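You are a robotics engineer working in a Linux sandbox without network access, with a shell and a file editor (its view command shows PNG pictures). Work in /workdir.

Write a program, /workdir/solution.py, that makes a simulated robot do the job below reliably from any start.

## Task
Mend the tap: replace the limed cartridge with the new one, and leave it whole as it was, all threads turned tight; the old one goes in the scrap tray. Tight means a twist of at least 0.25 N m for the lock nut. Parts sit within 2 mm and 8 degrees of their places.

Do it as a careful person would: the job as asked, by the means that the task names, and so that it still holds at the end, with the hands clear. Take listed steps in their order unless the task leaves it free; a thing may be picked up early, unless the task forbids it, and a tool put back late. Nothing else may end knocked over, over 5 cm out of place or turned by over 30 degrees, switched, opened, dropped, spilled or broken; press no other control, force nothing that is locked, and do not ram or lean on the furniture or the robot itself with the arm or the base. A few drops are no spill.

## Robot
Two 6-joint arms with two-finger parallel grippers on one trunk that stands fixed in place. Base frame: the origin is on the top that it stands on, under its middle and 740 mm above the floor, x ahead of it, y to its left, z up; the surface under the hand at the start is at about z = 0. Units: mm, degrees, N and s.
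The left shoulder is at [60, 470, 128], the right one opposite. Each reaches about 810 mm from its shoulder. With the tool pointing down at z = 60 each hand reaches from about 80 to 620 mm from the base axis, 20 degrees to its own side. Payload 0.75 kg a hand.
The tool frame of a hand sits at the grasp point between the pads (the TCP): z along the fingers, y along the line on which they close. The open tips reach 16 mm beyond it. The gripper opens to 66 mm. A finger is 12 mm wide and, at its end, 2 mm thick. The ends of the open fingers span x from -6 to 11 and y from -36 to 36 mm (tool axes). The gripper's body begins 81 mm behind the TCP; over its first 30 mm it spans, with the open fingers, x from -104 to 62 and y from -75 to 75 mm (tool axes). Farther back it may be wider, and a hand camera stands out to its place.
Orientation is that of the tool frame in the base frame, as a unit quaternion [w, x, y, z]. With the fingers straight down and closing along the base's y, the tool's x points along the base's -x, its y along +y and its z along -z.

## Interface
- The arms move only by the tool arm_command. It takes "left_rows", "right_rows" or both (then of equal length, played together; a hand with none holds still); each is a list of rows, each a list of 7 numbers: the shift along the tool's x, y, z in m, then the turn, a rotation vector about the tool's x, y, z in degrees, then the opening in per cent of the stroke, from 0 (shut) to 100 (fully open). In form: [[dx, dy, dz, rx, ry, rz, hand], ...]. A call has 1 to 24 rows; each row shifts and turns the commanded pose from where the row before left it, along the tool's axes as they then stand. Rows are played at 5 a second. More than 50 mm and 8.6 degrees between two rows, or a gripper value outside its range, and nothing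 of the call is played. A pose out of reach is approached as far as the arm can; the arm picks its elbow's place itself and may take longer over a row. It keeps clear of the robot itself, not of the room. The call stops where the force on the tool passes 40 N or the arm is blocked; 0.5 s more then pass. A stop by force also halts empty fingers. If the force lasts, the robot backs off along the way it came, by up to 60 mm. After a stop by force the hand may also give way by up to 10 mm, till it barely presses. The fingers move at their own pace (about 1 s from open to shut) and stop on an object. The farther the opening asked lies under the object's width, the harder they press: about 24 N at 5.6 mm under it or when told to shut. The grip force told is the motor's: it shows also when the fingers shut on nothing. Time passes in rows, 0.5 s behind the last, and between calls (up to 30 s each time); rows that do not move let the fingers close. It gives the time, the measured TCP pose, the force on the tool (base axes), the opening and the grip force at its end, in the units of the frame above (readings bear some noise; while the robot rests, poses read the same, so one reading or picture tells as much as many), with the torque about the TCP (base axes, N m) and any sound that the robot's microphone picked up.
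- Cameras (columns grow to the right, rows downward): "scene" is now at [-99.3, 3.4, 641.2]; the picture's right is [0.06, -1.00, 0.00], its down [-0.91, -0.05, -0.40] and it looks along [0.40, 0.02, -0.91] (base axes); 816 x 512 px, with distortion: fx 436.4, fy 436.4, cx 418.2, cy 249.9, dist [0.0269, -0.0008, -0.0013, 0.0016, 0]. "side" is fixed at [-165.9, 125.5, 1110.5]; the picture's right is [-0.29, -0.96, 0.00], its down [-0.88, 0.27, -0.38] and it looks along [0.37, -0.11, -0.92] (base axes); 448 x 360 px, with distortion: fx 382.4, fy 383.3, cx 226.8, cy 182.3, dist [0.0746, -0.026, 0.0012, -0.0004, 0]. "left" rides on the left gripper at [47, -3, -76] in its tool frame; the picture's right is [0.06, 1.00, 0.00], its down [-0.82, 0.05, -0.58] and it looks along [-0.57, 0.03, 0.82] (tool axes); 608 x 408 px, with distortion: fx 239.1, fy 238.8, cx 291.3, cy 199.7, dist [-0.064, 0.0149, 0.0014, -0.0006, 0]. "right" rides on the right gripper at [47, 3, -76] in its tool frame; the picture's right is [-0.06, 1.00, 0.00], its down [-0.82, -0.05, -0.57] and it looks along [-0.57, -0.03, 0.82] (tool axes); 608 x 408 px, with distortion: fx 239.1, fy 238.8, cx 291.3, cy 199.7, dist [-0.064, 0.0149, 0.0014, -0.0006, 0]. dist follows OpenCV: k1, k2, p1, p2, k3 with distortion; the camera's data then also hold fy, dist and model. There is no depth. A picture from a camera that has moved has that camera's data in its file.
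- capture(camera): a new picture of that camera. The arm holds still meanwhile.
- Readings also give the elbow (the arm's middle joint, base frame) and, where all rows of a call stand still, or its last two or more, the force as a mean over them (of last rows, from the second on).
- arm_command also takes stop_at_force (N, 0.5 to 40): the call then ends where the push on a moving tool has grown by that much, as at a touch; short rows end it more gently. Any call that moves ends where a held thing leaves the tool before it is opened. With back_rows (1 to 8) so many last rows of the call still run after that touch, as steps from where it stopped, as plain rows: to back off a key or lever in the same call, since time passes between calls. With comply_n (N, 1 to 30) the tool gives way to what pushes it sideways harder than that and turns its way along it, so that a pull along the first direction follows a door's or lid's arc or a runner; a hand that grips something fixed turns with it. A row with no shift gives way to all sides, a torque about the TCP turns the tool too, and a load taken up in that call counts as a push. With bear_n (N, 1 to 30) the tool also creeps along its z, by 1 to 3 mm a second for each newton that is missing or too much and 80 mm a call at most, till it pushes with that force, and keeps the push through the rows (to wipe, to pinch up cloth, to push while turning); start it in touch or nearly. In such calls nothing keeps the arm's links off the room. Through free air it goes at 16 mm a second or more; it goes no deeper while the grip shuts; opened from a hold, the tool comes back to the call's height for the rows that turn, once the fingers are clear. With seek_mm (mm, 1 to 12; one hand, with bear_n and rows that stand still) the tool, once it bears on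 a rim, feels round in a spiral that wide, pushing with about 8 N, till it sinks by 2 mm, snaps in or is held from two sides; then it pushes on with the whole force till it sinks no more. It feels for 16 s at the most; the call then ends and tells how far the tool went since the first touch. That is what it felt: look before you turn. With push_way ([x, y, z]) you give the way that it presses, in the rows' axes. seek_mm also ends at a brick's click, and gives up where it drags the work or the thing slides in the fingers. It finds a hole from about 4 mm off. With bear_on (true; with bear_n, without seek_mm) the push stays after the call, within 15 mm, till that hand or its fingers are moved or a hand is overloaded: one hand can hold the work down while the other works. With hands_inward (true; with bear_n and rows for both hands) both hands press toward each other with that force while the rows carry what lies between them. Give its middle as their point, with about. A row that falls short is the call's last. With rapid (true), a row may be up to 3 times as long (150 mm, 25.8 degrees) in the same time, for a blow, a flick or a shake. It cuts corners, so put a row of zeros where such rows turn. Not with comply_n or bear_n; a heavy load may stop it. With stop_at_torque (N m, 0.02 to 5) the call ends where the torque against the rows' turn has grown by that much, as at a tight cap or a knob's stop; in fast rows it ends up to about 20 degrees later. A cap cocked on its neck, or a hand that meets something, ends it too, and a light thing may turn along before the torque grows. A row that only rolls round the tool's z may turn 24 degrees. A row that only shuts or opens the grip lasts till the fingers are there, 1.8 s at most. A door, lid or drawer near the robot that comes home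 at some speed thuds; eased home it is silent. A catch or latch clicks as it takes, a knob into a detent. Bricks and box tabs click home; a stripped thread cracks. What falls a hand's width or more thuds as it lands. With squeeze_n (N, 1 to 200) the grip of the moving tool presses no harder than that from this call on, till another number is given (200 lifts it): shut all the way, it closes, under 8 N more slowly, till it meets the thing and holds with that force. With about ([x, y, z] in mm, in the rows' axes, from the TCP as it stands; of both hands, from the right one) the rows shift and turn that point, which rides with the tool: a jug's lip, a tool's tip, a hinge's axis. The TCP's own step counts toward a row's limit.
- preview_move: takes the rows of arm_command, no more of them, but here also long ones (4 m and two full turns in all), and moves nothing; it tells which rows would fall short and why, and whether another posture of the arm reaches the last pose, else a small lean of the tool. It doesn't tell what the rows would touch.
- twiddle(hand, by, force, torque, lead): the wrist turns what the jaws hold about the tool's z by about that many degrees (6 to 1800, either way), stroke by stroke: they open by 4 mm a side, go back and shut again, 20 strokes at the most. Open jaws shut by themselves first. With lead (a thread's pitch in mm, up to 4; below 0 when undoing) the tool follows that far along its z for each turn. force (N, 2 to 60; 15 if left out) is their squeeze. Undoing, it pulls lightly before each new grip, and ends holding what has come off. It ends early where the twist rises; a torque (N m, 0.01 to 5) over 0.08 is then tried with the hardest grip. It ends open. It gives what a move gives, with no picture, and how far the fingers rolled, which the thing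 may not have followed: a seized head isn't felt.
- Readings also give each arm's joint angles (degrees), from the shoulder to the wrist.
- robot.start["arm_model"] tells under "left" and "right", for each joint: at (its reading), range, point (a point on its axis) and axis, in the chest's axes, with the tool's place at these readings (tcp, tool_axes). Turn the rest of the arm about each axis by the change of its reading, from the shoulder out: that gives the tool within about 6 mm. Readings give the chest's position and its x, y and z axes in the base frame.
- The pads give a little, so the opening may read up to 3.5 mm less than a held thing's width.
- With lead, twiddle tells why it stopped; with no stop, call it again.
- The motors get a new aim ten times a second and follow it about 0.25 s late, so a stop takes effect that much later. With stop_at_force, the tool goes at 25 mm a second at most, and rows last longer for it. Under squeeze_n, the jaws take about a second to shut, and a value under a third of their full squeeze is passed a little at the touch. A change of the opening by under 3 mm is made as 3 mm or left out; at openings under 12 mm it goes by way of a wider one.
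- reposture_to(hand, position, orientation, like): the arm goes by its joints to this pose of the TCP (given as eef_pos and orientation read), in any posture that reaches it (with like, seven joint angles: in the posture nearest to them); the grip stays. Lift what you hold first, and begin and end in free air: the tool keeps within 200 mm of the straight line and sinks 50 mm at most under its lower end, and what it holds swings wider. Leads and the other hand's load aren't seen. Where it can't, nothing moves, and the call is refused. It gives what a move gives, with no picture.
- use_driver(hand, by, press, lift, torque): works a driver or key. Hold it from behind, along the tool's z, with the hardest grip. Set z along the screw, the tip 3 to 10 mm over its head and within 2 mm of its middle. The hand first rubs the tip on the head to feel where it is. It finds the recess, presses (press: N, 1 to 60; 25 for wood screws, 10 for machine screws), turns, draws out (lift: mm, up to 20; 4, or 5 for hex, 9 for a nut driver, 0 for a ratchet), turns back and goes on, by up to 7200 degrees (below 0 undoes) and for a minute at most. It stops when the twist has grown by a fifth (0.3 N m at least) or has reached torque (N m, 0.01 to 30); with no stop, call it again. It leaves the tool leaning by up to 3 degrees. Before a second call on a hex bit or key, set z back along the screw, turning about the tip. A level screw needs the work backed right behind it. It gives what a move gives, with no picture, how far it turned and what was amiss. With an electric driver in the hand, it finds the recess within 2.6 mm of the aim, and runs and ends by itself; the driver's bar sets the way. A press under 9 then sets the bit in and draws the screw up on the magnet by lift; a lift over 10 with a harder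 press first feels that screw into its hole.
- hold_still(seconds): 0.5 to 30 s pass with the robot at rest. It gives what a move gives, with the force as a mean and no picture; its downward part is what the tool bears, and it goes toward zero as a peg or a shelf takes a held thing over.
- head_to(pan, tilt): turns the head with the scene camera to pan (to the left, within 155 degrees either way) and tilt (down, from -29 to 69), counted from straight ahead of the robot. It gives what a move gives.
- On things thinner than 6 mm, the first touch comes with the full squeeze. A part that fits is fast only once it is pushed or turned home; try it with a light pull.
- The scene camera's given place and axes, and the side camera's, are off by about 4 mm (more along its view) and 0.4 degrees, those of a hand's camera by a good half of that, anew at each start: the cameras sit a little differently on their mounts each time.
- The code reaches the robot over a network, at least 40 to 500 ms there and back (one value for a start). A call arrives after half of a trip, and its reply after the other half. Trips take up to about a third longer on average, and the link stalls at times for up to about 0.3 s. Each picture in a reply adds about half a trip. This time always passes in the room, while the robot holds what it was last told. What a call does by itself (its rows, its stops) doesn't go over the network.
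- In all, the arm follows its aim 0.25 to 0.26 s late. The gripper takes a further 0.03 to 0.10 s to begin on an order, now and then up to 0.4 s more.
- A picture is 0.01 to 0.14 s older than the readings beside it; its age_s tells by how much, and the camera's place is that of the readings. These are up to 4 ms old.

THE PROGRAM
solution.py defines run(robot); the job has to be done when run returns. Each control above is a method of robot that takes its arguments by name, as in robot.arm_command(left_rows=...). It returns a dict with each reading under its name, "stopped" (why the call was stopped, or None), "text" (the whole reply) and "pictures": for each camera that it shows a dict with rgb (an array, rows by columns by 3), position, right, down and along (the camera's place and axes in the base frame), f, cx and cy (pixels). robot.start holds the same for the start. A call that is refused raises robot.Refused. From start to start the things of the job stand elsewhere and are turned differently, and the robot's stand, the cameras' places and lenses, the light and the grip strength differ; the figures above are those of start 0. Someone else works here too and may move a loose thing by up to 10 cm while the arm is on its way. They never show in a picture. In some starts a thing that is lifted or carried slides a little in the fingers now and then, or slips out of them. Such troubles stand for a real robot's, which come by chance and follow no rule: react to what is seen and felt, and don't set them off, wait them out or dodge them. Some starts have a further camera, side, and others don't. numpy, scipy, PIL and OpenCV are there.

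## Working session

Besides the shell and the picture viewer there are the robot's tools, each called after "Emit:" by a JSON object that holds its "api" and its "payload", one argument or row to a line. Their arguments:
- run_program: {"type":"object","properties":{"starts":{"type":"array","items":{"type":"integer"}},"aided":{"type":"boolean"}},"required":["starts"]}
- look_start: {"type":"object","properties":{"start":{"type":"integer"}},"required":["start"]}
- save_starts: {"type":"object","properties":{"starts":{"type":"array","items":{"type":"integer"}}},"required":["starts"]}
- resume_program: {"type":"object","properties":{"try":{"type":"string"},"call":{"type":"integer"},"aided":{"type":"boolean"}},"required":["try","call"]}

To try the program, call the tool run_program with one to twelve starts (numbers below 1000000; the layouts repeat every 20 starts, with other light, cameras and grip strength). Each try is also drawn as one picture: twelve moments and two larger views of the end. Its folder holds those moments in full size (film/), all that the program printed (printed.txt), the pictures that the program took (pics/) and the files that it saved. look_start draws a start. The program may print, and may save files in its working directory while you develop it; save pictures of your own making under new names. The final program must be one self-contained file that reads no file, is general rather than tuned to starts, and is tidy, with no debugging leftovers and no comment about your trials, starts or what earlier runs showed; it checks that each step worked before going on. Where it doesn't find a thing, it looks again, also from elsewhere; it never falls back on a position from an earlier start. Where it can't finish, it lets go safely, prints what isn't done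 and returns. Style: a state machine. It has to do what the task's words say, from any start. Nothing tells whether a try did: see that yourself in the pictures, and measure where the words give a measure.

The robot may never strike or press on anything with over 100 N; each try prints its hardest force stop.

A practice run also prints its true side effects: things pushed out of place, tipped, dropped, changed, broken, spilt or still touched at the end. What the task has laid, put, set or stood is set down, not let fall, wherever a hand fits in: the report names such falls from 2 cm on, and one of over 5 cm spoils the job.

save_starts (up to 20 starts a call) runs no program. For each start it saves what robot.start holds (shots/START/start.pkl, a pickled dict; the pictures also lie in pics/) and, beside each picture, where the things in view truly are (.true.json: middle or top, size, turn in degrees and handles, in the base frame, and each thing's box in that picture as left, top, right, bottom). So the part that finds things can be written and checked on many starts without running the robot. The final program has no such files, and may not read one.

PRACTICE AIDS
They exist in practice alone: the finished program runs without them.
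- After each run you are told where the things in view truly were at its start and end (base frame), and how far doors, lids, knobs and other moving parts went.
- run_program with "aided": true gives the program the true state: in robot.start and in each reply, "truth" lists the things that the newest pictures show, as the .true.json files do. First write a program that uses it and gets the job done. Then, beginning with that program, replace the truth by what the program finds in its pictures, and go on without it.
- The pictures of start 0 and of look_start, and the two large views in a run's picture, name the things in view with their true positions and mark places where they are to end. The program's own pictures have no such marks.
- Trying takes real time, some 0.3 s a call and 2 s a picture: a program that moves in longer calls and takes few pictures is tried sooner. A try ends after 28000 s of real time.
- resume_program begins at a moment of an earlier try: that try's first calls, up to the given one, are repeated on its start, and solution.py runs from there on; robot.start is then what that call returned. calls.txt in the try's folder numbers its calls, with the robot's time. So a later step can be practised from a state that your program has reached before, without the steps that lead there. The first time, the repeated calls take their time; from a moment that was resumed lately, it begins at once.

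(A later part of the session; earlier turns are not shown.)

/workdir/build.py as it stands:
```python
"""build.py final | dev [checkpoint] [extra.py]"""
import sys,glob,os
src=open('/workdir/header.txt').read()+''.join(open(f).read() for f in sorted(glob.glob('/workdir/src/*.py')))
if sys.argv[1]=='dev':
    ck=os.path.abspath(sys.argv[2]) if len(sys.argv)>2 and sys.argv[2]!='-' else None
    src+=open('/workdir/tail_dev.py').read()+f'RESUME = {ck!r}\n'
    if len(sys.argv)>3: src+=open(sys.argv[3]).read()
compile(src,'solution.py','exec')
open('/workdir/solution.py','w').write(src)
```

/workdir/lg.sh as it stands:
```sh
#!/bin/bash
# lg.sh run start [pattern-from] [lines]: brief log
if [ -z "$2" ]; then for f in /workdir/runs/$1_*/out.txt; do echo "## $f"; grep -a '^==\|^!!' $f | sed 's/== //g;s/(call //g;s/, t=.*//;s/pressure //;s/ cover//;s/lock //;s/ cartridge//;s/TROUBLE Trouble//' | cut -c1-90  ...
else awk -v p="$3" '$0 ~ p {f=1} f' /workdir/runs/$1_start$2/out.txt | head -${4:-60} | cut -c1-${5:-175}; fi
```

Emit:
{"api": "run_program", "payload": {
  "starts": [20,35,10,17,1,3,4,6,8,11,13,14],
  "aided": true
}}

```text
start 20: the program ran to its end; ended at 759 s after 409 calls; force stops 0; side effects: none; picture: runs/044_start20/film.png
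truly, at the start (base frame, mm): cartridge middle [274.0, 257.0, 40.0], turned 58.0 degrees; dome cover middle [238.0, 170.0, 95.0], turned -90.0 degrees; tap lever middle [204.0, 170.0, 132.0], turned -90.0 degrees; scrap tray top [226.0, -127.0, 4.0], turned -107.0 degrees; toilet roll middle [418.0, -450.0, 49.0], turned -11.0 degrees; leaflet middle [485.0, 219.0, 133.0], turned -103.0 degrees
truly, at the end (base frame, mm): cartridge middle [238.0, 170.0, 93.0], turned -93.0 degrees; dome cover middle [238.0, 170.0, 95.0], turned -91.0 degrees; tap lever middle [204.0, 170.0, 133.0], turned -90.0 degrees; limed cartridge middle [225.0, -115.0, 44.0], turned -94.0 degrees; scrap tray top [226.0, -127.0, 4.0], turned -107.0 degrees; toilet roll middle [418.0, -450.0, 49.0], turned -11.0 degrees; leaflet middle [485.0, 219.0, 133.0], turned -103.0 degrees
The lever is on the table.
The dome cover is on the table.
The lock nut is on the table.
The pressure ring is on the table.
The limed cartridge is in the tray.
The new cartridge is on the tap.
The pressure ring is on the tap.
The lock nut is on the tap.
The dome cover is on the tap.
The lever is on the tap.
The tap is mended.

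start 35: the program ran to its end; ended at 854 s after 428 calls; force stops 0; side effects: none; picture: runs/044_start35/film.png
truly, at the start (base frame, mm): cartridge middle [189.0, 105.0, 40.0], turned 149.0 degrees; dome cover middle [238.0, 20.0, 95.0], turned -90.0 degrees; tap lever middle [204.0, 20.0, 132.0], turned -90.0 degrees; scrap tray top [206.0, -158.0, 4.0], turned -127.0 degrees; leaflet middle [477.0, 121.0, 133.0], turned -104.0 degrees; scrap tray middle [206.0, -158.0, 15.0], turned -127.0 degrees; airer arm middle [498.0, -320.0, 6.0], turned 6.0 degrees
truly, at the end (base frame, mm): cartridge middle [238.0, 20.0, 93.0], turned -93.0 degrees; dome cover middle [237.0, 20.0, 95.0], turned -92.0 degrees; tap lever middle [204.0, 20.0, 133.0], turned -90.0 degrees; limed cartridge middle [203.0, -159.0, 44.0], turned -90.0 degrees; scrap tray top [206.0, -158.0, 4.0], turned -127.0 degrees; toilet roll middle [418.0, -600.0, 49.0], turned -11.0 degrees; airer arm middle [498.0, -320.0, 6.0], turned 6.0 degrees; scrap tray middle [206.0, -158.0, 15.0], turned -127.0 degrees; leaflet middle [477.0, 121.0, 133.0], turned -104.0 degrees
The lever is on the table.
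The dome cover is on the table.
The lock nut is on the table.
The pressure ring is on the table.
The limed cartridge is in the tray.
The new cartridge is on the tap.
The pressure ring is on the tap.
The lock nut is on the tap.
The dome cover is on the tap.
The lever is on the tap.
The tap is mended.

start 10: the program ran to its end; ended at 1032 s after 534 calls; force stops 0; side effects: none; picture: runs/044_start10/film.png
truly, at the start (base frame, mm): cartridge middle [240.0, 143.0, 40.0], turned 48.0 degrees; dome cover middle [338.0, 170.0, 95.0], turned -90.0 degrees; tap lever middle [304.0, 170.0, 132.0], turned -90.0 degrees; scrap tray top [167.0, -73.0, 4.0], turned -87.0 degrees; toilet roll middle [518.0, -450.0, 49.0], turned -11.0 degrees; leaflet middle [567.0, 106.0, 133.0], turned -86.0 degrees
truly, at the end (base frame, mm): cartridge middle [338.0, 170.0, 93.0], turned -93.0 degrees; dome cover middle [338.0, 170.0, 95.0], turned -91.0 degrees; tap lever middle [304.0, 170.0, 133.0], turned -90.0 degrees; limed cartridge middle [169.0, -70.0, 44.0], turned -91.0 degrees; scrap tray top [167.0, -73.0, 4.0], turned -87.0 degrees; toilet roll middle [518.0, -450.0, 49.0], turned -11.0 degrees
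The lever is on the table.
The dome cover is on the table.
The lock nut is on the table.
The pressure ring is on the table.
The limed cartridge is in the tray.
Setback: the new cartridge has to be taken anew.
The new cartridge is on the tap.
The pressure ring is on the tap.
Setback: the fingers ran into the lock nut.
The lock nut is on the tap.
The dome cover is on the tap.
The lever is on the tap.
The tap is mended.

start 17: the program ran to its end; ended at 717 s after 408 calls; force stops 0; side effects: none; picture: runs/044_start17/film.png
truly, at the start (base frame, mm): cartridge middle [207.0, 380.0, 40.0], turned -162.0 degrees; dome cover middle [288.0, 170.0, 95.0], turned -90.0 degrees; tap lever middle [254.0, 170.0, 132.0], turned -90.0 degrees; scrap tray top [194.0, -15.0, 4.0], turned -96.0 degrees; leaflet middle [500.0, 221.0, 133.0], turned -93.0 degrees; toilet roll middle [468.0, -450.0, 49.0], turned -11.0 degrees
truly, at the end (base frame, mm): cartridge middle [288.0, 170.0, 93.0], turned -91.0 degrees; dome cover middle [289.0, 170.0, 95.0], turned -90.0 degrees; tap lever middle [254.0, 171.0, 132.0], turned -91.0 degrees; limed cartridge middle [194.0, -16.0, 44.0], turned -90.0 degrees; scrap tray top [194.0, -15.0, 4.0], turned -96.0 degrees; toilet roll middle [468.0, -450.0, 49.0], turned -11.0 degrees; leaflet middle [500.0, 221.0, 133.0], turned -93.0 degrees
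The lever is on the table.
The dome cover is on the table.
The lock nut is on the table.
The pressure ring is on the table.
The limed cartridge is in the tray.
Setback: the new cartridge has to be taken anew.
The new cartridge is on the tap.
The pressure ring is on the tap.
The lock nut is on the tap.
The dome cover is on the tap.
The lever is on the tap.
The tap is mended.

start 1: the program ran to its end; ended at 702 s after 404 calls; force stops 0; side effects: none; picture: runs/044_start1/film.png
truly, at the start (base frame, mm): cartridge middle [276.0, 255.0, 40.0], turned -128.0 degrees; dome cover middle [238.0, 120.0, 95.0], turned -90.0 degrees; tap lever middle [204.0, 120.0, 132.0], turned -90.0 degrees; scrap tray top [247.0, -105.0, 4.0], turned -116.0 degrees; toilet roll middle [418.0, -500.0, 49.0], turned -11.0 degrees; leaflet middle [469.0, 132.0, 133.0], turned -85.0 degrees; airer arm middle [498.0, -220.0, 6.0], turned 6.0 degrees
truly, at the end (base frame, mm): cartridge middle [238.0, 120.0, 93.0], turned -91.0 degrees; dome cover middle [238.0, 120.0, 95.0], turned -91.0 degrees; tap lever middle [204.0, 121.0, 132.0], turned -91.0 degrees; limed cartridge middle [248.0, -102.0, 44.0], turned -94.0 degrees; scrap tray top [247.0, -105.0, 4.0], turned -116.0 degrees; toilet roll middle [418.0, -500.0, 49.0], turned -11.0 degrees; airer arm middle [498.0, -220.0, 6.0], turned 6.0 degrees; leaflet middle [469.0, 132.0, 133.0], turned -85.0 degrees
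The lever is on the table.
The dome cover is on the table.
The lock nut is on the table.
The pressure ring is on the table.
The limed cartridge is in the tray.
The new cartridge is on the tap.
The pressure ring is on the tap.
The lock nut is on the tap.
The dome cover is on the tap.
The lever is on the tap.
The tap is mended.

start 3: the program ran to its end; ended at 686 s after 407 calls; force stops 0; side effects: none; picture: runs/044_start3/film.png
truly, at the start (base frame, mm): cartridge middle [199.0, 155.0, 40.0], turned 49.0 degrees; dome cover middle [338.0, 120.0, 95.0], turned -90.0 degrees; tap lever middle [304.0, 120.0, 132.0], turned -90.0 degrees; scrap tray top [249.0, -147.0, 4.0], turned -61.0 degrees; toilet roll middle [518.0, -500.0, 49.0], turned -11.0 degrees; leaflet middle [564.0, 68.0, 133.0], turned -98.0 degrees
truly, at the end (base frame, mm): cartridge middle [338.0, 120.0, 93.0], turned -92.0 degrees; dome cover middle [338.0, 121.0, 95.0], turned -91.0 degrees; tap lever middle [304.0, 119.0, 133.0], turned -88.0 degrees; limed cartridge middle [254.0, -143.0, 44.0], turned -90.0 degrees; scrap tray top [249.0, -147.0, 4.0], turned -61.0 degrees; toilet roll middle [518.0, -500.0, 49.0], turned -11.0 degrees; scrap tray middle [249.0, -147.0, 15.0], turned -61.0 degrees
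The lever is on the table.
The dome cover is on the table.
The lock nut is on the table.
The pressure ring is on the table.
The limed cartridge is in the tray.
The new cartridge is on the tap.
The pressure ring is on the tap.
The lock nut is on the tap.
The dome cover is on the tap.
The lever is on the tap.
The tap is mended.

start 4: the program ran to its end; ended at 723 s after 406 calls; force stops 0; side effects: none; picture: runs/044_start4/film.png
truly, at the start (base frame, mm): cartridge middle [414.0, 127.0, 40.0], turned 58.0 degrees; dome cover middle [338.0, 20.0, 95.0], turned -90.0 degrees; tap lever middle [304.0, 20.0, 132.0], turned -90.0 degrees; scrap tray top [236.0, -158.0, 4.0], turned -121.0 degrees; scrap tray middle [236.0, -158.0, 15.0], turned -121.0 degrees; leaflet middle [606.0, 2.0, 133.0], turned -101.0 degrees
truly, at the end (base frame, mm): cartridge middle [338.0, 20.0, 93.0], turned -91.0 degrees; dome cover middle [338.0, 21.0, 95.0], turned -91.0 degrees; tap lever middle [304.0, 20.0, 132.0], turned -91.0 degrees; limed cartridge middle [247.0, -154.0, 44.0], turned -88.0 degrees; scrap tray top [236.0, -158.0, 4.0], turned -121.0 degrees; toilet roll middle [518.0, -600.0, 49.0], turned -11.0 degrees; scrap tray middle [236.0, -158.0, 15.0], turned -121.0 degrees; airer arm middle [598.0, -320.0, 6.0], turned 6.0 degrees
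The lever is on the table.
The dome cover is on the table.
The lock nut is on the table.
The pressure ring is on the table.
The limed cartridge is in the tray.
The new cartridge is on the tap.
The pressure ring is on the tap.
The lock nut is on the tap.
The dome cover is on the tap.
The lever is on the tap.
The tap is mended.

start 6: the program ran to its end; ended at 774 s after 399 calls; force stops 0; side effects: none; picture: runs/044_start6/film.png
truly, at the start (base frame, mm): cartridge middle [94.0, 196.0, 40.0], turned -95.0 degrees; dome cover middle [188.0, 70.0, 95.0], turned -90.0 degrees; tap lever middle [154.0, 70.0, 132.0], turned -90.0 degrees; scrap tray top [91.0, -208.0, 4.0], turned -79.0 degrees; toilet roll middle [368.0, -550.0, 49.0], turned -11.0 degrees; leaflet middle [424.0, -1.0, 133.0], turned -81.0 degrees; airer arm middle [448.0, -270.0, 6.0], turned 6.0 degrees
truly, at the end (base frame, mm): cartridge middle [188.0, 70.0, 93.0], turned -92.0 degrees; dome cover middle [188.0, 70.0, 95.0], turned -91.0 degrees; tap lever middle [154.0, 71.0, 132.0], turned -92.0 degrees; limed cartridge middle [99.0, -201.0, 44.0], turned -93.0 degrees; scrap tray top [91.0, -208.0, 4.0], turned -79.0 degrees; toilet roll middle [368.0, -550.0, 49.0], turned -11.0 degrees; airer arm middle [448.0, -270.0, 6.0], turned 6.0 degrees; scrap tray middle [91.0, -208.0, 15.0], turned -79.0 degrees
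The lever is on the table.
The dome cover is on the table.
The lock nut is on the table.
The pressure ring is on the table.
The limed cartridge is in the tray.
The new cartridge is on the tap.
The pressure ring is on the tap.
The lock nut is on the tap.
The dome cover is on the tap.
The lever is on the tap.
The tap is mended.

start 8: the program ran to its end; ended at 541 s after 265 calls; force stops 0; side effects: none; picture: runs/044_start8/film.png
truly, at the start (base frame, mm): cartridge middle [293.0, 163.0, 40.0], turned 29.0 degrees; dome cover middle [188.0, 70.0, 95.0], turned -90.0 degrees; tap lever middle [154.0, 70.0, 132.0], turned -90.0 degrees; scrap tray top [21.0, -180.0, 4.0], turned -129.0 degrees; leaflet middle [443.0, 102.0, 133.0], turned -90.0 degrees; airer arm middle [448.0, -270.0, 6.0], turned 6.0 degrees; scrap tray middle [21.0, -180.0, 15.0], turned -129.0 degrees
truly, at the end (base frame, mm): cartridge middle [293.0, 163.0, 40.0], turned 29.0 degrees; pressure ring middle [215.0, -61.0, 5.0], turned -89.0 degrees; dome cover middle [216.0, 187.0, 19.0], turned -90.0 degrees; tap lever middle [123.0, 213.0, 17.0], turned -89.0 degrees; lock nut middle [265.0, 273.0, 15.0], turned -33.0 degrees; limed cartridge middle [149.0, -94.0, 18.0], turned 161.0 degrees; scrap tray top [21.0, -180.0, 4.0], turned -129.0 degrees; toilet roll middle [368.0, -550.0, 49.0], turned -11.0 degrees; airer arm middle [448.0, -270.0, 6.0], turned 6.0 degrees; leaflet middle [443.0, 102.0, 133.0], turned -90.0 degrees
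The lever is on the table.
The dome cover is on the table.
The lock nut is on the table.
The pressure ring is on the table.
Setback: the limed cartridge is not to be found.
Setback: the fingers missed the limed cartridge.
Setback: the limed cartridge is no longer where it was.
Setback: the limed cartridge is out of reach.
Setback: the limed cartridge is out of reach.
Setback: the limed cartridge is out of reach.
Setback: the limed cartridge is out of reach.
Not done: limed cartridge to the tray, new cartridge to the tap, pressure ring to the tap, lock nut to the tap, dome cover to the tap, lever to the tap.

start 11: the program ran to its end; ended at 722 s after 411 calls; force stops 0; side effects: none; picture: runs/044_start11/film.png
truly, at the start (base frame, mm): cartridge middle [344.0, 105.0, 40.0], turned -157.0 degrees; dome cover middle [338.0, 20.0, 95.0], turned -90.0 degrees; tap lever middle [304.0, 20.0, 132.0], turned -90.0 degrees; scrap tray top [277.0, -183.0, 4.0], turned -122.0 degrees; scrap tray middle [277.0, -183.0, 15.0], turned -122.0 degrees; leaflet middle [545.0, 4.0, 133.0], turned -72.0 degrees
truly, at the end (base frame, mm): cartridge middle [338.0, 20.0, 93.0], turned -92.0 degrees; dome cover middle [338.0, 20.0, 95.0], turned -90.0 degrees; tap lever middle [304.0, 19.0, 133.0], turned -89.0 degrees; limed cartridge middle [275.0, -184.0, 44.0], turned -90.0 degrees; scrap tray top [277.0, -183.0, 4.0], turned -122.0 degrees; toilet roll middle [518.0, -600.0, 49.0], turned -11.0 degrees; scrap tray middle [277.0, -183.0, 15.0], turned -122.0 degrees; airer arm middle [598.0, -320.0, 6.0], turned 6.0 degrees
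The lever is on the table.
The dome cover is on the table.
The lock nut is on the table.
The pressure ring is on the table.
The limed cartridge is in the tray.
The new cartridge is on the tap.
The pressure ring is on the tap.
The lock nut is on the tap.
The dome cover is on the tap.
The lever is on the tap.
The tap is mended.

start 13: the program ran to its end; ended at 717 s after 382 calls; force stops 0; side effects: none; picture: runs/044_start13/film.png
truly, at the start (base frame, mm): cartridge middle [221.0, 274.0, 40.0], turned -34.0 degrees; dome cover middle [338.0, 120.0, 95.0], turned -90.0 degrees; tap lever middle [304.0, 120.0, 132.0], turned -90.0 degrees; scrap tray top [172.0, -59.0, 4.0], turned -84.0 degrees; toilet roll middle [518.0, -500.0, 49.0], turned -11.0 degrees; leaflet middle [551.0, 73.0, 133.0], turned -93.0 degrees
truly, at the end (base frame, mm): cartridge middle [338.0, 120.0, 93.0], turned -91.0 degrees; dome cover middle [337.0, 120.0, 95.0], turned -90.0 degrees; tap lever middle [304.0, 119.0, 133.0], turned -88.0 degrees; limed cartridge middle [173.0, -61.0, 44.0], turned -89.0 degrees; scrap tray top [172.0, -59.0, 4.0], turned -84.0 degrees; toilet roll middle [518.0, -500.0, 49.0], turned -11.0 degrees
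The lever is on the table.
The dome cover is on the table.
The lock nut is on the table.
The pressure ring is on the table.
The limed cartridge is in the tray.
The new cartridge is on the tap.
The pressure ring is on the tap.
The lock nut is on the tap.
The dome cover is on the tap.
The lever is on the tap.
The tap is mended.

start 14: the program ran to its end; ended at 980 s after 532 calls; force stops 0; side effects: none; picture: runs/044_start14/film.png
truly, at the start (base frame, mm): cartridge middle [400.0, 49.0, 40.0], turned -55.0 degrees; dome cover middle [338.0, 170.0, 95.0], turned -90.0 degrees; tap lever middle [304.0, 170.0, 132.0], turned -90.0 degrees; scrap tray top [207.0, -9.0, 4.0], turned -116.0 degrees; leaflet middle [589.0, 233.0, 133.0], turned -97.0 degrees; toilet roll middle [518.0, -450.0, 49.0], turned -11.0 degrees
truly, at the end (base frame, mm): cartridge middle [338.0, 170.0, 93.0], turned -92.0 degrees; dome cover middle [337.0, 170.0, 95.0], turned -90.0 degrees; tap lever middle [304.0, 171.0, 132.0], turned -92.0 degrees; limed cartridge middle [207.0, -3.0, 44.0], turned -89.0 degrees; scrap tray top [207.0, -9.0, 4.0], turned -116.0 degrees; toilet roll middle [518.0, -450.0, 49.0], turned -11.0 degrees; leaflet middle [589.0, 233.0, 133.0], turned -97.0 degrees
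The lever is on the table.
The dome cover is on the table.
The lock nut is on the table.
The pressure ring is on the table.
The limed cartridge is in the tray.
Setback: the new cartridge is not in its place.
Setback: the new cartridge does not go on.
Setback: the new cartridge is not in its place.
Setback: the new cartridge does not go on.
The new cartridge is on the tap.
The pressure ring is on the tap.
The lock nut is on the tap.
The dome cover is on the tap.
The lever is on the tap.
The tap is mended.
```

```bash
cd /workdir; ./lg.sh 044 8 '== scrap limed' 75 150 | sed 's/  */ /g'
```

```text
== scrap limed cartridge (call 156, t=291)
 [157] LOOK limed cartridge=[ 1.4 -0.3 131. ]/-89.0
 sight_dots limed cartridge: [15.8 5.6 57.1][-0.1 0.] y130.5
 [158] l24 [-27.6 -65.8 171.8][-0.3 1.6] y-43.8 F=[-2 6 -2] Mz=-0.04 w=7.8 
 [159] l21 [-49.1 -122.2 174.1][0.1 0.9] y70.3 F=[-1 9 -4] Mz=-0.05 w=7.8 
 [160] l9 sforce=12 [-49.7 -118.6 85.4][-0.1 0.6] y70.5 F=[-1 7 -2] Mz=-0.02 w=7.8 STOP row 9 (left hand): the force on the tool changed by as {'sto
 [161] l2 sforce=15 [-48.6 -121.9 84.8][0. -1.] y70.6 F=[0 0 1] Mz=0.01 w=7.8 STOP row 2 (left hand): the force on the tool changed by as {'stopped i
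 [162] l2 sforce=19 [-48.1 -122.9 84.3][0.2 -1.7] y70.7 F=[ 0 -1 15] Mz=-0.05 w=7.8 
 [163] l2 [-46.1 -119.3 82.4][0.4 -0.8] y70.7 F=[-1 6 11] Mz=-0.08 w=8.0 
 [164] l2 [-45.3 -118.6 81.7][0.3 -0.6] y70.8 F=[ 0 4 14] Mz=-0.04 w=7.8 
 [165] l2 [-44.1 -118.3 76.8][0.2 -0.5] y71.0 F=[ 0 1 10] Mz=-0.07 w=8.2 
 [166] l2 [-44.5 -118.5 72.9][-0.1 -0.4] y71.2 F=[ 0 1 11] Mz=-0.01 w=7.8 
 [167] l2 [-44.3 -118.7 69.8][-0.3 -0.5] y71.3 F=[ 0 1 10] Mz=0.02 w=7.8 
 [168] l2 [-44.1 -117.7 66.4][-0.5 -0.4] y71.4 F=[1 0 8] Mz=0.0 w=7.8 
 [169] l2 [-44.7 -118.8 59.3][-0.7 -0.3] y71.5 F=[ 0 -2 7] Mz=-0.06 w=7.8 
 [170] l2 [-44.4 -119.5 58.6][-0.7 -0.5] y71.5 F=[0 2 6] Mz=-0.04 w=7.8 
 [171] l2 [-44.7 -119.2 56.1][-0.7 -0.5] y71.5 F=[1 1 6] Mz=-0.06 w=7.8 
 [172] l2 [-44.5 -119.2 51.8][-0.8 -0.3] y71.6 F=[-1 3 6] Mz=-0.05 w=7.8 
 [173] l2 [-44.6 -119. 48.8][-0.8 -0.4] y71.6 F=[ 0 -1 5] Mz=-0.05 w=7.8 
 [174] l2 [-45. -120. 46.6][-0.9 -0.6] y71.6 F=[1 0 6] Mz=-0.01 w=7.8 
 [175] l2 [-45.1 -120.2 45.2][-0.9 -0.7] y71.6 F=[ 0 -1 6] Mz=-0.04 w=7.8 
 [176] l2 [-45.1 -119.9 42.1][-0.9 -0.7] y71.6 F=[2 1 6] Mz=-0.03 w=7.8 
 [177] l2 [-45.2 -119.7 38.8][-1. -0.5] y71.7 F=[0 3 5] Mz=-0.04 w=7.8 
 [178] l2 [-45.4 -120. 37.1][-1. -0.6] y71.7 F=[-1 1 5] Mz=-0.01 w=7.8 
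 [179] l2 [-45. -120.6 35.3][-0.9 -0.8] y71.7 F=[0 0 7] Mz=0.0 w=7.8 
 [180] l2 [-45.1 -120. 32.6][-0.9 -0.7] y71.7 F=[ 0 -1 5] Mz=-0.03 w=7.8 
 [181] l2 [-45.3 -120.1 30.6][-0.9 -0.7] y71.7 F=[-1 2 7] Mz=-0.01 w=7.8 
 [182] l2 [-45.1 -121.1 30.6][-0.9 -1.] y71.7 F=[0 0 9] Mz=-0.01 w=7.8 
 [183] l2 [-45.1 -121.2 30.5][-1. -1.] y71.6 F=[0 4 9] Mz=0.07 w=7.8 
 [184] l2 [-45.2 -121.3 30.3][-1. -1.] y71.6 F=[-1 5 11] Mz=-0.06 w=7.8 
 [185] l2 opening=40.6 [-42.7 -135.3 66.][-0.2 -5.9] y71.7 F=[ 0 -1 -2] Mz=0.03 w=41.0 
 [186] l13 [-41.7 -135.1 199.4][0.1 -8.2] y72.1 F=[-1 10 -3] Mz=-0.07 w=41.0 
 [187] l24 [78. 256.1 265.3][1.6 -2.3] y-12.7 F=[ 2 -2 2] Mz=0.05 w=41.0 
 [188] l10 [125. 401.8 282.9][-0.8 -1.5] y-44.6 F=[-3 -1 -4] Mz=0.01 w=41.0 
== fetch limed cartridge (call 188, t=8)
 [189] r1 opening=66 [123.7 -544.9 282.2][-0.9 1.2] y44.9 F=[-1 0 0] Mz=-0.03 w=65.9 
 [190] r18 [-56.4 -113.4 170.6][0.5 -1.8] y91.0 F=[-1 -6 -4] Mz=-0.08 w=65.9 
 [191] LOOK limed cartridge=[ -37.6 -165.3 18. ]/161.0
 sight_cartridge limed cartridge: None (0.71,)
 sight_cartridge limed cartridge: None (0.67,)
 [192] r2 [-56.6 -113.4 180.3][0.5 -2.] y91.0 F=[-1 -2 -3] Mz=0.0 w=65.9 
 [193] r8 [14.7 -113.1 182.3][-0. 0.2] y121.2 F=[-3 -6 -2] Mz=-0.07 w=65.9 
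 [194] LOOK limed cartridge=[ -37.6 -165.3 18. ]/161.0
 sight_cartridge limed cartridge: None (0.74,)
 sight_cartridge limed cartridge: None (0.8,)
 [195] r7 [-94. -211.3 184.6][0.1 0.4] y121.3 F=[0 6 1] Mz=0.11 w=65.9 
 [196] LOOK limed cartridge=[ -37.6 -165.3 18. ]/161.0
 sight_cartridge limed cartridge: None (0.67,)
 sight_cartridge limed cartridge: None (0.66,)
 [197] r14 [-71.3 6.6 179.2][0.2 1.5] y121.2 F=[ -2 -11 -4] Mz=-0.07 w=65.9 
 [198] LOOK limed cartridge=[ -37.6 -165.3 18. ]/161.0
 sight_cartridge limed cartridge: None (0.8,)
 sight_cartridge limed cartridge: None (0.72,)
 [199] r15 [-70.2 -233.6 180.8][-0.1 0.6] y120.9 F=[0 6 1] Mz=-0.09 w=65.9 
 [200] LOOK limed cartridge=[ -37.6 -165.3 18. ]/161.0
 sight_cartridge limed cartridge: None (0.0,)
 sight_cartridge limed cartridge: None (0.71,)
 [201] r17 [40.3 -3.8 179.5][1. 3.1] y120.9 F=[-2 -5 -1] Mz=-0.08 w=65.9 
 [202] LOOK limed cartridge=[ -37.6 -165.3 18. ]/161.0
 sight_cartridge limed cartridge: None (0.87,)
 sight_cartridge limed cartridge: None (0.0,)
 [203] r17 [-187.1 -233.8 177.6][0.5 0.3] y151.0 F=[0 6 2] Mz=0.07 w=65.9 
 [204] LOOK limed cartridge=[ -37.6 -165.3 18. ]/161.0
 sight_cartridge limed cartridge: None (0.68,)
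 sight_cartridge limed cartridge: None (0.64,)
 [205] r9 [37.8 -225. 177.1][-0.4 -0.3] y121.1 F=[-2 -4 -2] Mz=-0.07 w=65.9 
 [206] LOOK limed cartridge=[ -37.6 -165.3 18. ]/161.0
 sight_cartridge limed cartridge: None (0.72,)
 sight_cartridge limed cartridge: None (0.81,)
!! TROUBLE Trouble the limed cartridge is not to be found
== recover limed cartridge (call 206, t=397)
 [207] r1 opening=79.9 [38. -224.9 177.2][-0.5 -0.5] y121.1 F=[-1 -4 -2] Mz=-0.04 w=65.9 
== fetch limed cartridge (call 207, t=400)
 [208] r1 opening=66 [38.1 -224.7 177.4][-0.5 -0.5] y121.1 F=[-3 -4 -2] Mz=-0.07 w=65.9 
 [209] r10 [-56.3 -108.6 182.7][0.5 -0.2] y91.2 F=[ 0 -8 -3] Mz=0.09 w=65.9 
```

View /workdir/runs/044_start8/film.png

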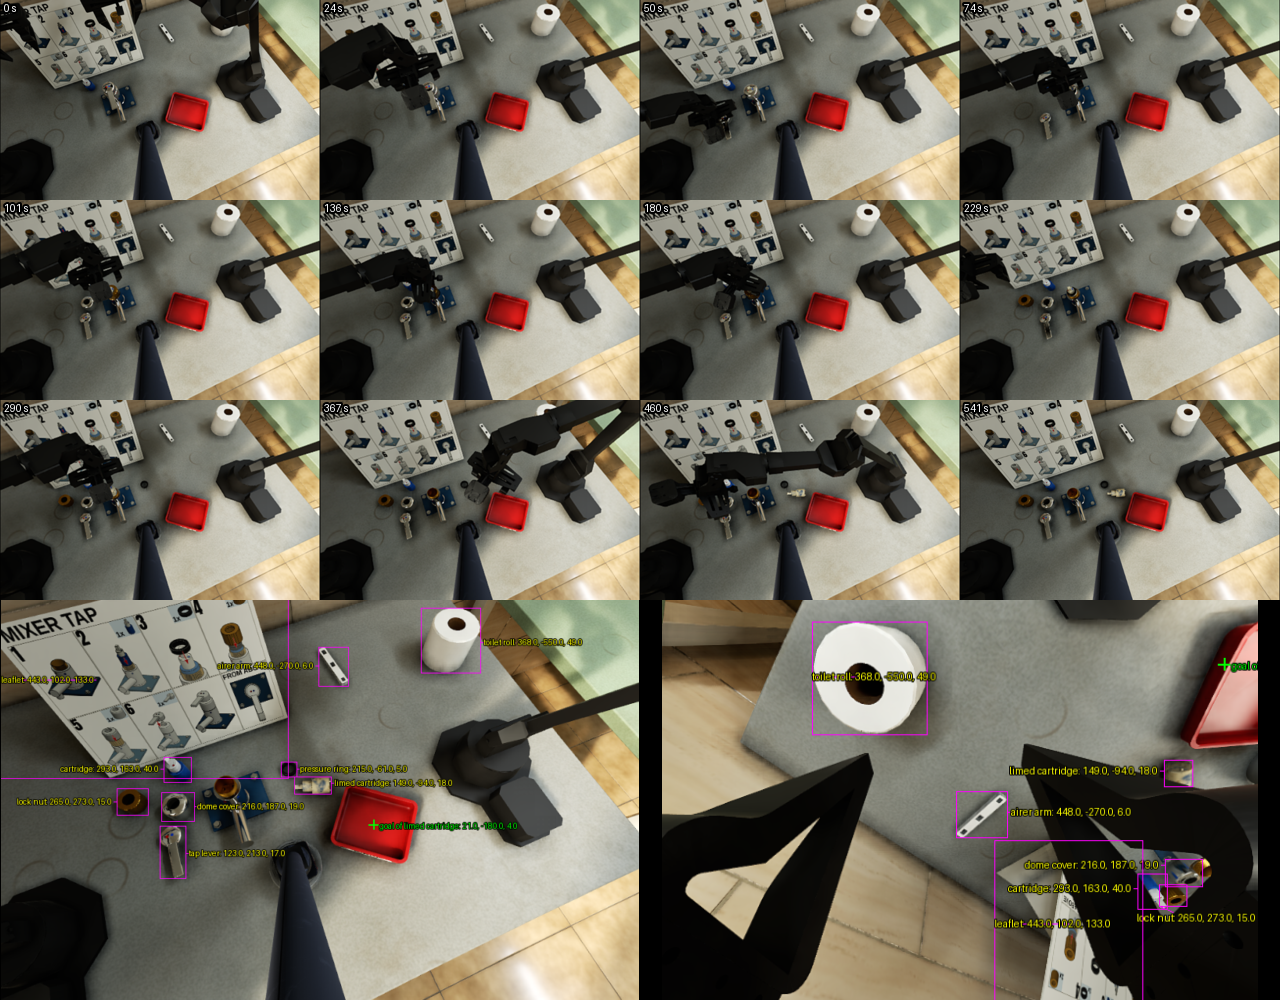

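```bash
cd /workdir && wc -l src/*.py header.txt tail_dev.py build.py && cat header.txt src/a_geom.py
```

```text
  136 src/a_geom.py
  191 src/b_view.py
  253 src/c_hand.py
  279 src/d_parts.py
  150 src/e_table.py
  586 src/f_job.py
    1 header.txt
  101 tail_dev.py
    9 build.py
 1706 total
"""Mend the tap: take it apart, scrap the limed cartridge, put the new one in and build the tap up again."""
import itertools
import math
from dataclasses import dataclass

import cv2
import numpy as np
from scipy.ndimage import gaussian_filter1d, map_coordinates
from scipy.optimize import least_squares
from scipy.spatial.transform import Rotation

# ---------------------------------------------------------------- geometry (mm, degrees)

UP = np.array([0.0, 0.0, 1.0])
inv = np.linalg.inv
norm = np.linalg.norm


def rot(vector):
    """Rotation matrix of a rotation vector."""
    return cv2.Rodrigues(np.radians(np.asarray(vector, float)))[0]


def rotvec(matrix):
    return Rotation.from_matrix(matrix).as_rotvec(degrees=True)


def frame(position=(0, 0, 0), axes=None):
    pose = np.eye(4)
    pose[:3, 3] = position
    if axes is not None:
        pose[:3, :3] = axes
    return pose


def nudge(six):
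    """The pose of a shift and a rotation vector."""
    return frame(six[:3], rot(six[3:6]))


def apply(pose, points):
    return np.asarray(points, float) @ pose[:3, :3].T + pose[:3, 3]


def squared_up(matrix):
    u, _, v = np.linalg.svd(matrix)
    return u @ v


def wrap(angle):
    return (angle + 180.0) % 360.0 - 180.0


def heading(vector):
    return math.degrees(math.atan2(vector[1], vector[0]))


def unit(angle):
    return np.array([math.cos(math.radians(angle)), math.sin(math.radians(angle)), 0.0])


def pointing_down(position, yaw, lean=0.0):
    """Tool pose with the fingers down; at yaw 0 the hand camera is on the robot's side."""
    return frame(position, rot([0, 0, yaw]) @ np.diag([-1.0, 1.0, -1.0]) @ rot([0, lean, 0]))


def yaw_of(pose):
    return wrap(heading(pose[:3, 1]) - 90.0)


def shifted(pose, by):
    return frame(by) @ pose


def at_height(pose, z):
    return shifted(pose, [0, 0, z - pose[2, 3]])


def turned(position, yaw):
    return frame(position, rot([0, 0, yaw]))


def levelled(pose):
    return turned(pose[:3, 3], yaw_of(pose))


def tilt_of(pose):
    return math.degrees(math.acos(min(1.0, abs(pose[2, 2]))))


def circle(radius, z, count=48):
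    angle = np.linspace(0, 2 * np.pi, count, endpoint=False)
    return np.c_[radius * np.cos(angle), radius * np.sin(angle), np.full(count, float(z))]


class Kinematics:
    """The six joints of one arm, from the robot's arm model."""

    def __init__(self, model, chest):
        self.used = [i for i, axis in enumerate(model["axis"]) if any(axis)]
        self.at = np.array(model["at"])[self.used]
        self.limits = np.array(model["range"])[self.used]
        self.points = np.array(model["point"])[self.used] + chest
        axes = np.array(model["axis"])[self.used]
        self.axes = axes / norm(axes, axis=1)[:, None]
        self.tool = frame(np.array(model["tcp"]) + chest, squared_up(np.array(model["tool_axes"]).T))
        self.shoulder = self.points[1]

    def chain(self, q):
        """The tool's pose, and each joint's place and axis."""
        pose, points, axes = np.eye(4), [], []
        for point, axis, angle in zip(self.points, self.axes, q - self.at):
            points.append(apply(pose, point))
            axes.append(pose[:3, :3] @ axis)
            turn = rot(axis * angle)
            pose = pose @ frame(point - turn @ point, turn)
        return pose @ self.tool, np.array(points), np.array(axes)

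    def pose(self, q):
        return self.chain(q)[0]

    def linear(self, q, goal):
        """The Jacobian at q and what is left to the goal."""
        pose, points, axes = self.chain(q)
        jacobian = np.vstack([np.radians(np.cross(axes, pose[:3, 3] - points)).T, axes.T])
        return jacobian, np.r_[goal[:3, 3] - pose[:3, 3], rotvec(goal[:3, :3] @ pose[:3, :3].T)]

    def solve(self, goal, q):
        """Joint angles near q that reach the goal, or None."""
        for _ in range(40):
            jacobian, left = self.linear(q, goal)
            if norm(left) < 0.005:
                inside = np.all(q > self.limits[:, 0] + 1) and np.all(q < self.limits[:, 1] - 1)
                return q if inside else None
            step = np.linalg.solve(jacobian.T @ jacobian + 1e-4 * np.eye(6), jacobian.T @ left)
            q = q + step * min(1.0, 20.0 / np.abs(step).max())
        return None
```

```bash
cd /workdir && ls src && cat src/b_*.py
```

```text
a_geom.py
b_view.py
c_hand.py
d_parts.py
e_table.py
f_job.py


# ---------------------------------------------------------------- pictures


class View:
    """A picture with its lens and the camera's pose."""

    def __init__(self, picture, pose=None):
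        self.lens = np.array([[picture["f"], 0, picture["cx"]],
                              [0, picture.get("fy", picture["f"]), picture["cy"]], [0, 0, 1.0]])
        self.dist = np.asarray(picture.get("dist", np.zeros(5)), float)
        told = squared_up(np.c_[picture["right"], picture["down"], picture["along"]])
        self.pose = frame(picture["position"], told) if pose is None else pose
        rgb = np.asarray(picture["rgb"], np.float32)
        self.height, self.width = rgb.shape[:2]
        self.rgb = rgb / self._cast(rgb)
        self.red, self.green, self.blue = (np.ascontiguousarray(self.rgb[..., i]) for i in range(3))
        self.grey = self.rgb.mean(2)
        self.blueness = (self.blue - self.red) / (self.blue + self.red + 20)
        self.vividness = (self.blue - self.green) / (self.blue + self.green + 20) * (self.blueness > 0.25)
        self.redness = (self.red - np.maximum(self.green, self.blue)) / (self.red + self.green + 20)
        self.free = np.ones(self.grey.shape, np.uint8)
        self._slopes = {}

    @staticmethod
    def _cast(rgb):
        """The colour of the grey table, scaled to a mean of one."""
        pixels = rgb[::4, ::4].reshape(-1, 3)
        level = pixels.mean(1, keepdims=True)
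        tints = (pixels / (level + 1))[(level[:, 0] > 45) & (level[:, 0] < 235)]
        cast = np.ones(3, np.float32)
        for width in (0.3, 0.15, 0.08):
            near = tints[np.abs(tints - cast).max(1) < width]
            if len(near) > 200:
                cast = np.median(near, 0)
        return cast / cast.mean()

    def slopes(self, sigma):
        """The colours' gradients along columns and rows, on a scale where shadows weigh like light."""
        if sigma not in self._slopes:
            soft = blurred(np.sqrt(self.rgb + 4), sigma)
            self._slopes[sigma] = cv2.Sobel(soft, -1, 1, 0, scale=1 / 8), cv2.Sobel(soft, -1, 0, 1, scale=1 / 8)
        return self._slopes[sigma]

    def project(self, points, pose=None):
        pose = self.pose if pose is None else pose
        local = (np.asarray(points, float) - pose[:3, 3]) @ pose[:3, :3]
        depth = np.maximum(local[..., 2], 1.0)
        x, y = np.clip(local[..., 0] / depth, -3, 3), np.clip(local[..., 1] / depth, -3, 3)
        k1, k2, p1, p2, k3 = self.dist
        r = x * x + y * y
        scale = 1 + r * (k1 + r * (k2 + r * k3))
        u = x * scale + 2 * p1 * x * y + p2 * (r + 2 * x * x)
        v = y * scale + p1 * (r + 2 * y * y) + 2 * p2 * x * y
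        return np.stack([self.lens[0, 0] * u + self.lens[0, 2], self.lens[1, 1] * v + self.lens[1, 2]], -1)

    def on_level(self, pixels, z, pose):
        """Where the pixels' rays meet the level z."""
        flat = cv2.undistortPointsIter(np.asarray(pixels, float).reshape(-1, 1, 2), self.lens, self.dist,
                                       None, None, (3, 30, 1e-8))[:, 0]
        rays, eye = np.c_[flat, np.ones(len(flat))] @ pose[:3, :3].T, pose[:3, 3]
        return eye + rays * ((z - eye[2]) / np.minimum(rays[:, 2], -1e-3))[:, None]

    def inside(self, pixels, margin=4):
        u, v = pixels[..., 0], pixels[..., 1]
        return (u > margin) & (v > margin) & (u < self.width - 1 - margin) & (v < self.height - 1 - margin)

    def hide_fingers(self, mount, opening):
        for side in (-1, 1):
            points = [tip + way * up for tip, way in finger_lines(side, opening) for up in range(-1, 80, 10)]
            cv2.fillConvexPoly(self.free, cv2.convexHull(self.project(points, mount).astype(np.int32)), 0)
        self.free = cv2.erode(self.free, np.ones((7, 7)))

    def shows(self, pixels):
        """Which pixels are in the picture and not behind a finger."""
        return self.inside(pixels, 1) & (sample(self.free, pixels) > 0)


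def sample(image, pixels):
    return map_coordinates(image, [pixels[..., 1], pixels[..., 0]], order=1, mode="nearest")


def blurred(image, sigma):
    return cv2.GaussianBlur(np.asarray(image, np.float32), (0, 0), sigma)


def across_outline(view, camera, points, tangents):
    """The pixels of outline points and the directions across the outline."""
    pixels = view.project(points, camera)
    along = view.project(points + tangents, camera) - pixels
    return pixels, np.stack([along[..., 1], -along[..., 0]], -1) / (norm(along, axis=-1)[..., None] + 1e-9)


def edge_errors(view, camera, edges):
    points, pixels, across = edges
    return ((view.project(points, camera) - pixels) * across).sum(1)


def tempered(errors, scale):
    """Errors whose squares grow ever more slowly beyond the scale, so that stray edges count for little."""
    return np.sign(errors) * scale * np.sqrt(np.log1p((errors / scale) ** 2))


def finger_lines(side, opening):
    """The far and the near edge of a finger as its hand's camera sees it: each one's tip and way (tool frame)."""
    return (np.array([[-1.65, side * opening / 2, 16], [-0.167, 0, -1]]),
            np.array([[8.69, side * (opening / 2 + 0.78), 16], [0.254, 0.241 * side, -1]]))


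def finger_edges(view, mount, opening, reach):
    """Look across the fingers' expected outline for the step from black: (points, pixels, normals)."""
    points, tangents = [], []
    for side in (-1, 1):
        far, near = finger_lines(side, opening)
        end = np.array([[0, side * opening / 2, 16.36], [1, 0, 0]])
        for (tip, way), steps, sense in ((far, range(3, 58, 3), -side), (near, range(3, 36, 2), side),
                                         (end, range(6), side)):
            points += [tip + way * step for step in steps]
            tangents += [way * sense] * len(steps)
    points = np.array(points)
    start, across = across_outline(view, mount, points, np.array(tangents))
    steps = np.arange(-reach - 3, reach + 1.01, 0.25)
    grey = sample(view.grey, start[:, None] + steps[None, :, None] * across[:, None])
    rise = gaussian_filter1d(grey, 3, axis=1, order=1)[:, 8:]
    peaks = (rise[:, 1:-1] > rise[:, :-2]) & (rise[:, 1:-1] >= rise[:, 2:]) & (rise[:, 1:-1] > 1)
    k = (peaks * rise[:, 1:-1] / (np.maximum.accumulate(grey, 1)[:, 1:-9] + 10)).argmax(1)
    good = peaks.any(1)
    return points[good], (start + steps[k + 9, None] * across)[good], across[good]


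PLATE_HALF = (50.0, 65.0)
PLATE_TOP = 5.0


def plate_outline(eye, count=30):
    """Points on the plate's outline as seen from the eye, with outward normals (tap's frame)."""
    points, normals = [], []
    for axis, side in ((0, 1), (0, -1), (1, 1), (1, -1)):
        edge, normal = np.zeros((count, 3)), np.zeros((count, 3))
        edge[:, axis] = side * PLATE_HALF[axis]
        edge[:, 1 - axis] = np.linspace(-1, 1, count) * (PLATE_HALF[1 - axis] - 4)
        edge[:, 2] = 0.0 if side * eye[axis] > PLATE_HALF[axis] else PLATE_TOP
        normal[:, axis] = side
        points.append(edge)
        normals.append(normal)
    return np.vstack(points), np.vstack(normals)


def plate_edges(view, camera, reach):
    """Look across the expected outline for the step from blue to table: (points, pixels, normals)."""
    points, normals = plate_outline(camera[:3, 3])
    start = view.project(points, camera)
    along = view.project(points + np.cross(normals, UP), camera) - start
    across = np.c_[along[:, 1], -along[:, 0]] / (norm(along, axis=1)[:, None] + 1e-9)
    across *= np.sign(((view.project(points + normals, camera) - start) * across).sum(1))[:, None]
    steps = np.arange(-reach - 4, reach + 4.01, 0.25)
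    line = start[:, None] + steps[None, :, None] * across[:, None]
    rise = gaussian_filter1d(np.sqrt(sample(view.red, line) + 10), 3, axis=1, order=1)
    blue = gaussian_filter1d(sample(view.blueness, line), 2, axis=1)
    score = rise * (np.roll(blue, 10, 1) > 0.15) * (np.roll(blue, -10, 1) < 0.1)
    score[:, :16] = score[:, -16:] = 0
    row, k = np.arange(len(start)), score.argmax(1).clip(16, len(steps) - 17)
    before, peak, after = rise[row, k - 1], rise[row, k], rise[row, k + 1]
    offset = steps[k] + 0.25 * (before - after) / (2 * (before - 2 * peak + after) - 1e-9)
    pixels = start + offset[:, None] * across
    good = (score[row, k] > 0.04) & (peak >= before) & (peak >= after) & view.inside(pixels)
    return points[good], pixels[good], across[good]


def track_plate(view, camera, search):
    """The plate's edges, found within `search` pixels of where the camera (tap's frame) expects them."""
    points, normals = plate_outline(camera[:3, 3])
    blue = blurred(view.blueness > 0.15, 1.5)
    inner, outer = view.project(points - 4 * normals, camera), view.project(points + 4 * normals, camera)
    span = np.arange(-search, search + 1, 2.0)
    shifts = np.stack(np.meshgrid(span, span), -1).reshape(-1, 1, 2)
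    best = shifts[(sample(blue, inner + shifts) - sample(blue, outer + shifts)).sum(1).argmax(), 0]
    centre = view.project([0.0, 0.0, 0.0], camera)
    camera = shifted(camera, -view.on_level(centre + best, 0.0, camera)[0])
    change = np.zeros(6)
    for reach in (8, 4, 2):
        edges = plate_edges(view, nudge(change) @ camera, reach)
        if len(edges[0]) < 15:
            return None
        change = least_squares(
            lambda x: np.r_[tempered(edge_errors(view, nudge(x) @ camera, edges), 0.5), x[:3] / 20, x[3:] / 6], change).x
    camera = nudge(change) @ camera
    good = np.abs(edge_errors(view, camera, edges)) < 0.8
    return (tuple(part[good] for part in edges), camera) if good.sum() >= 25 else None
```

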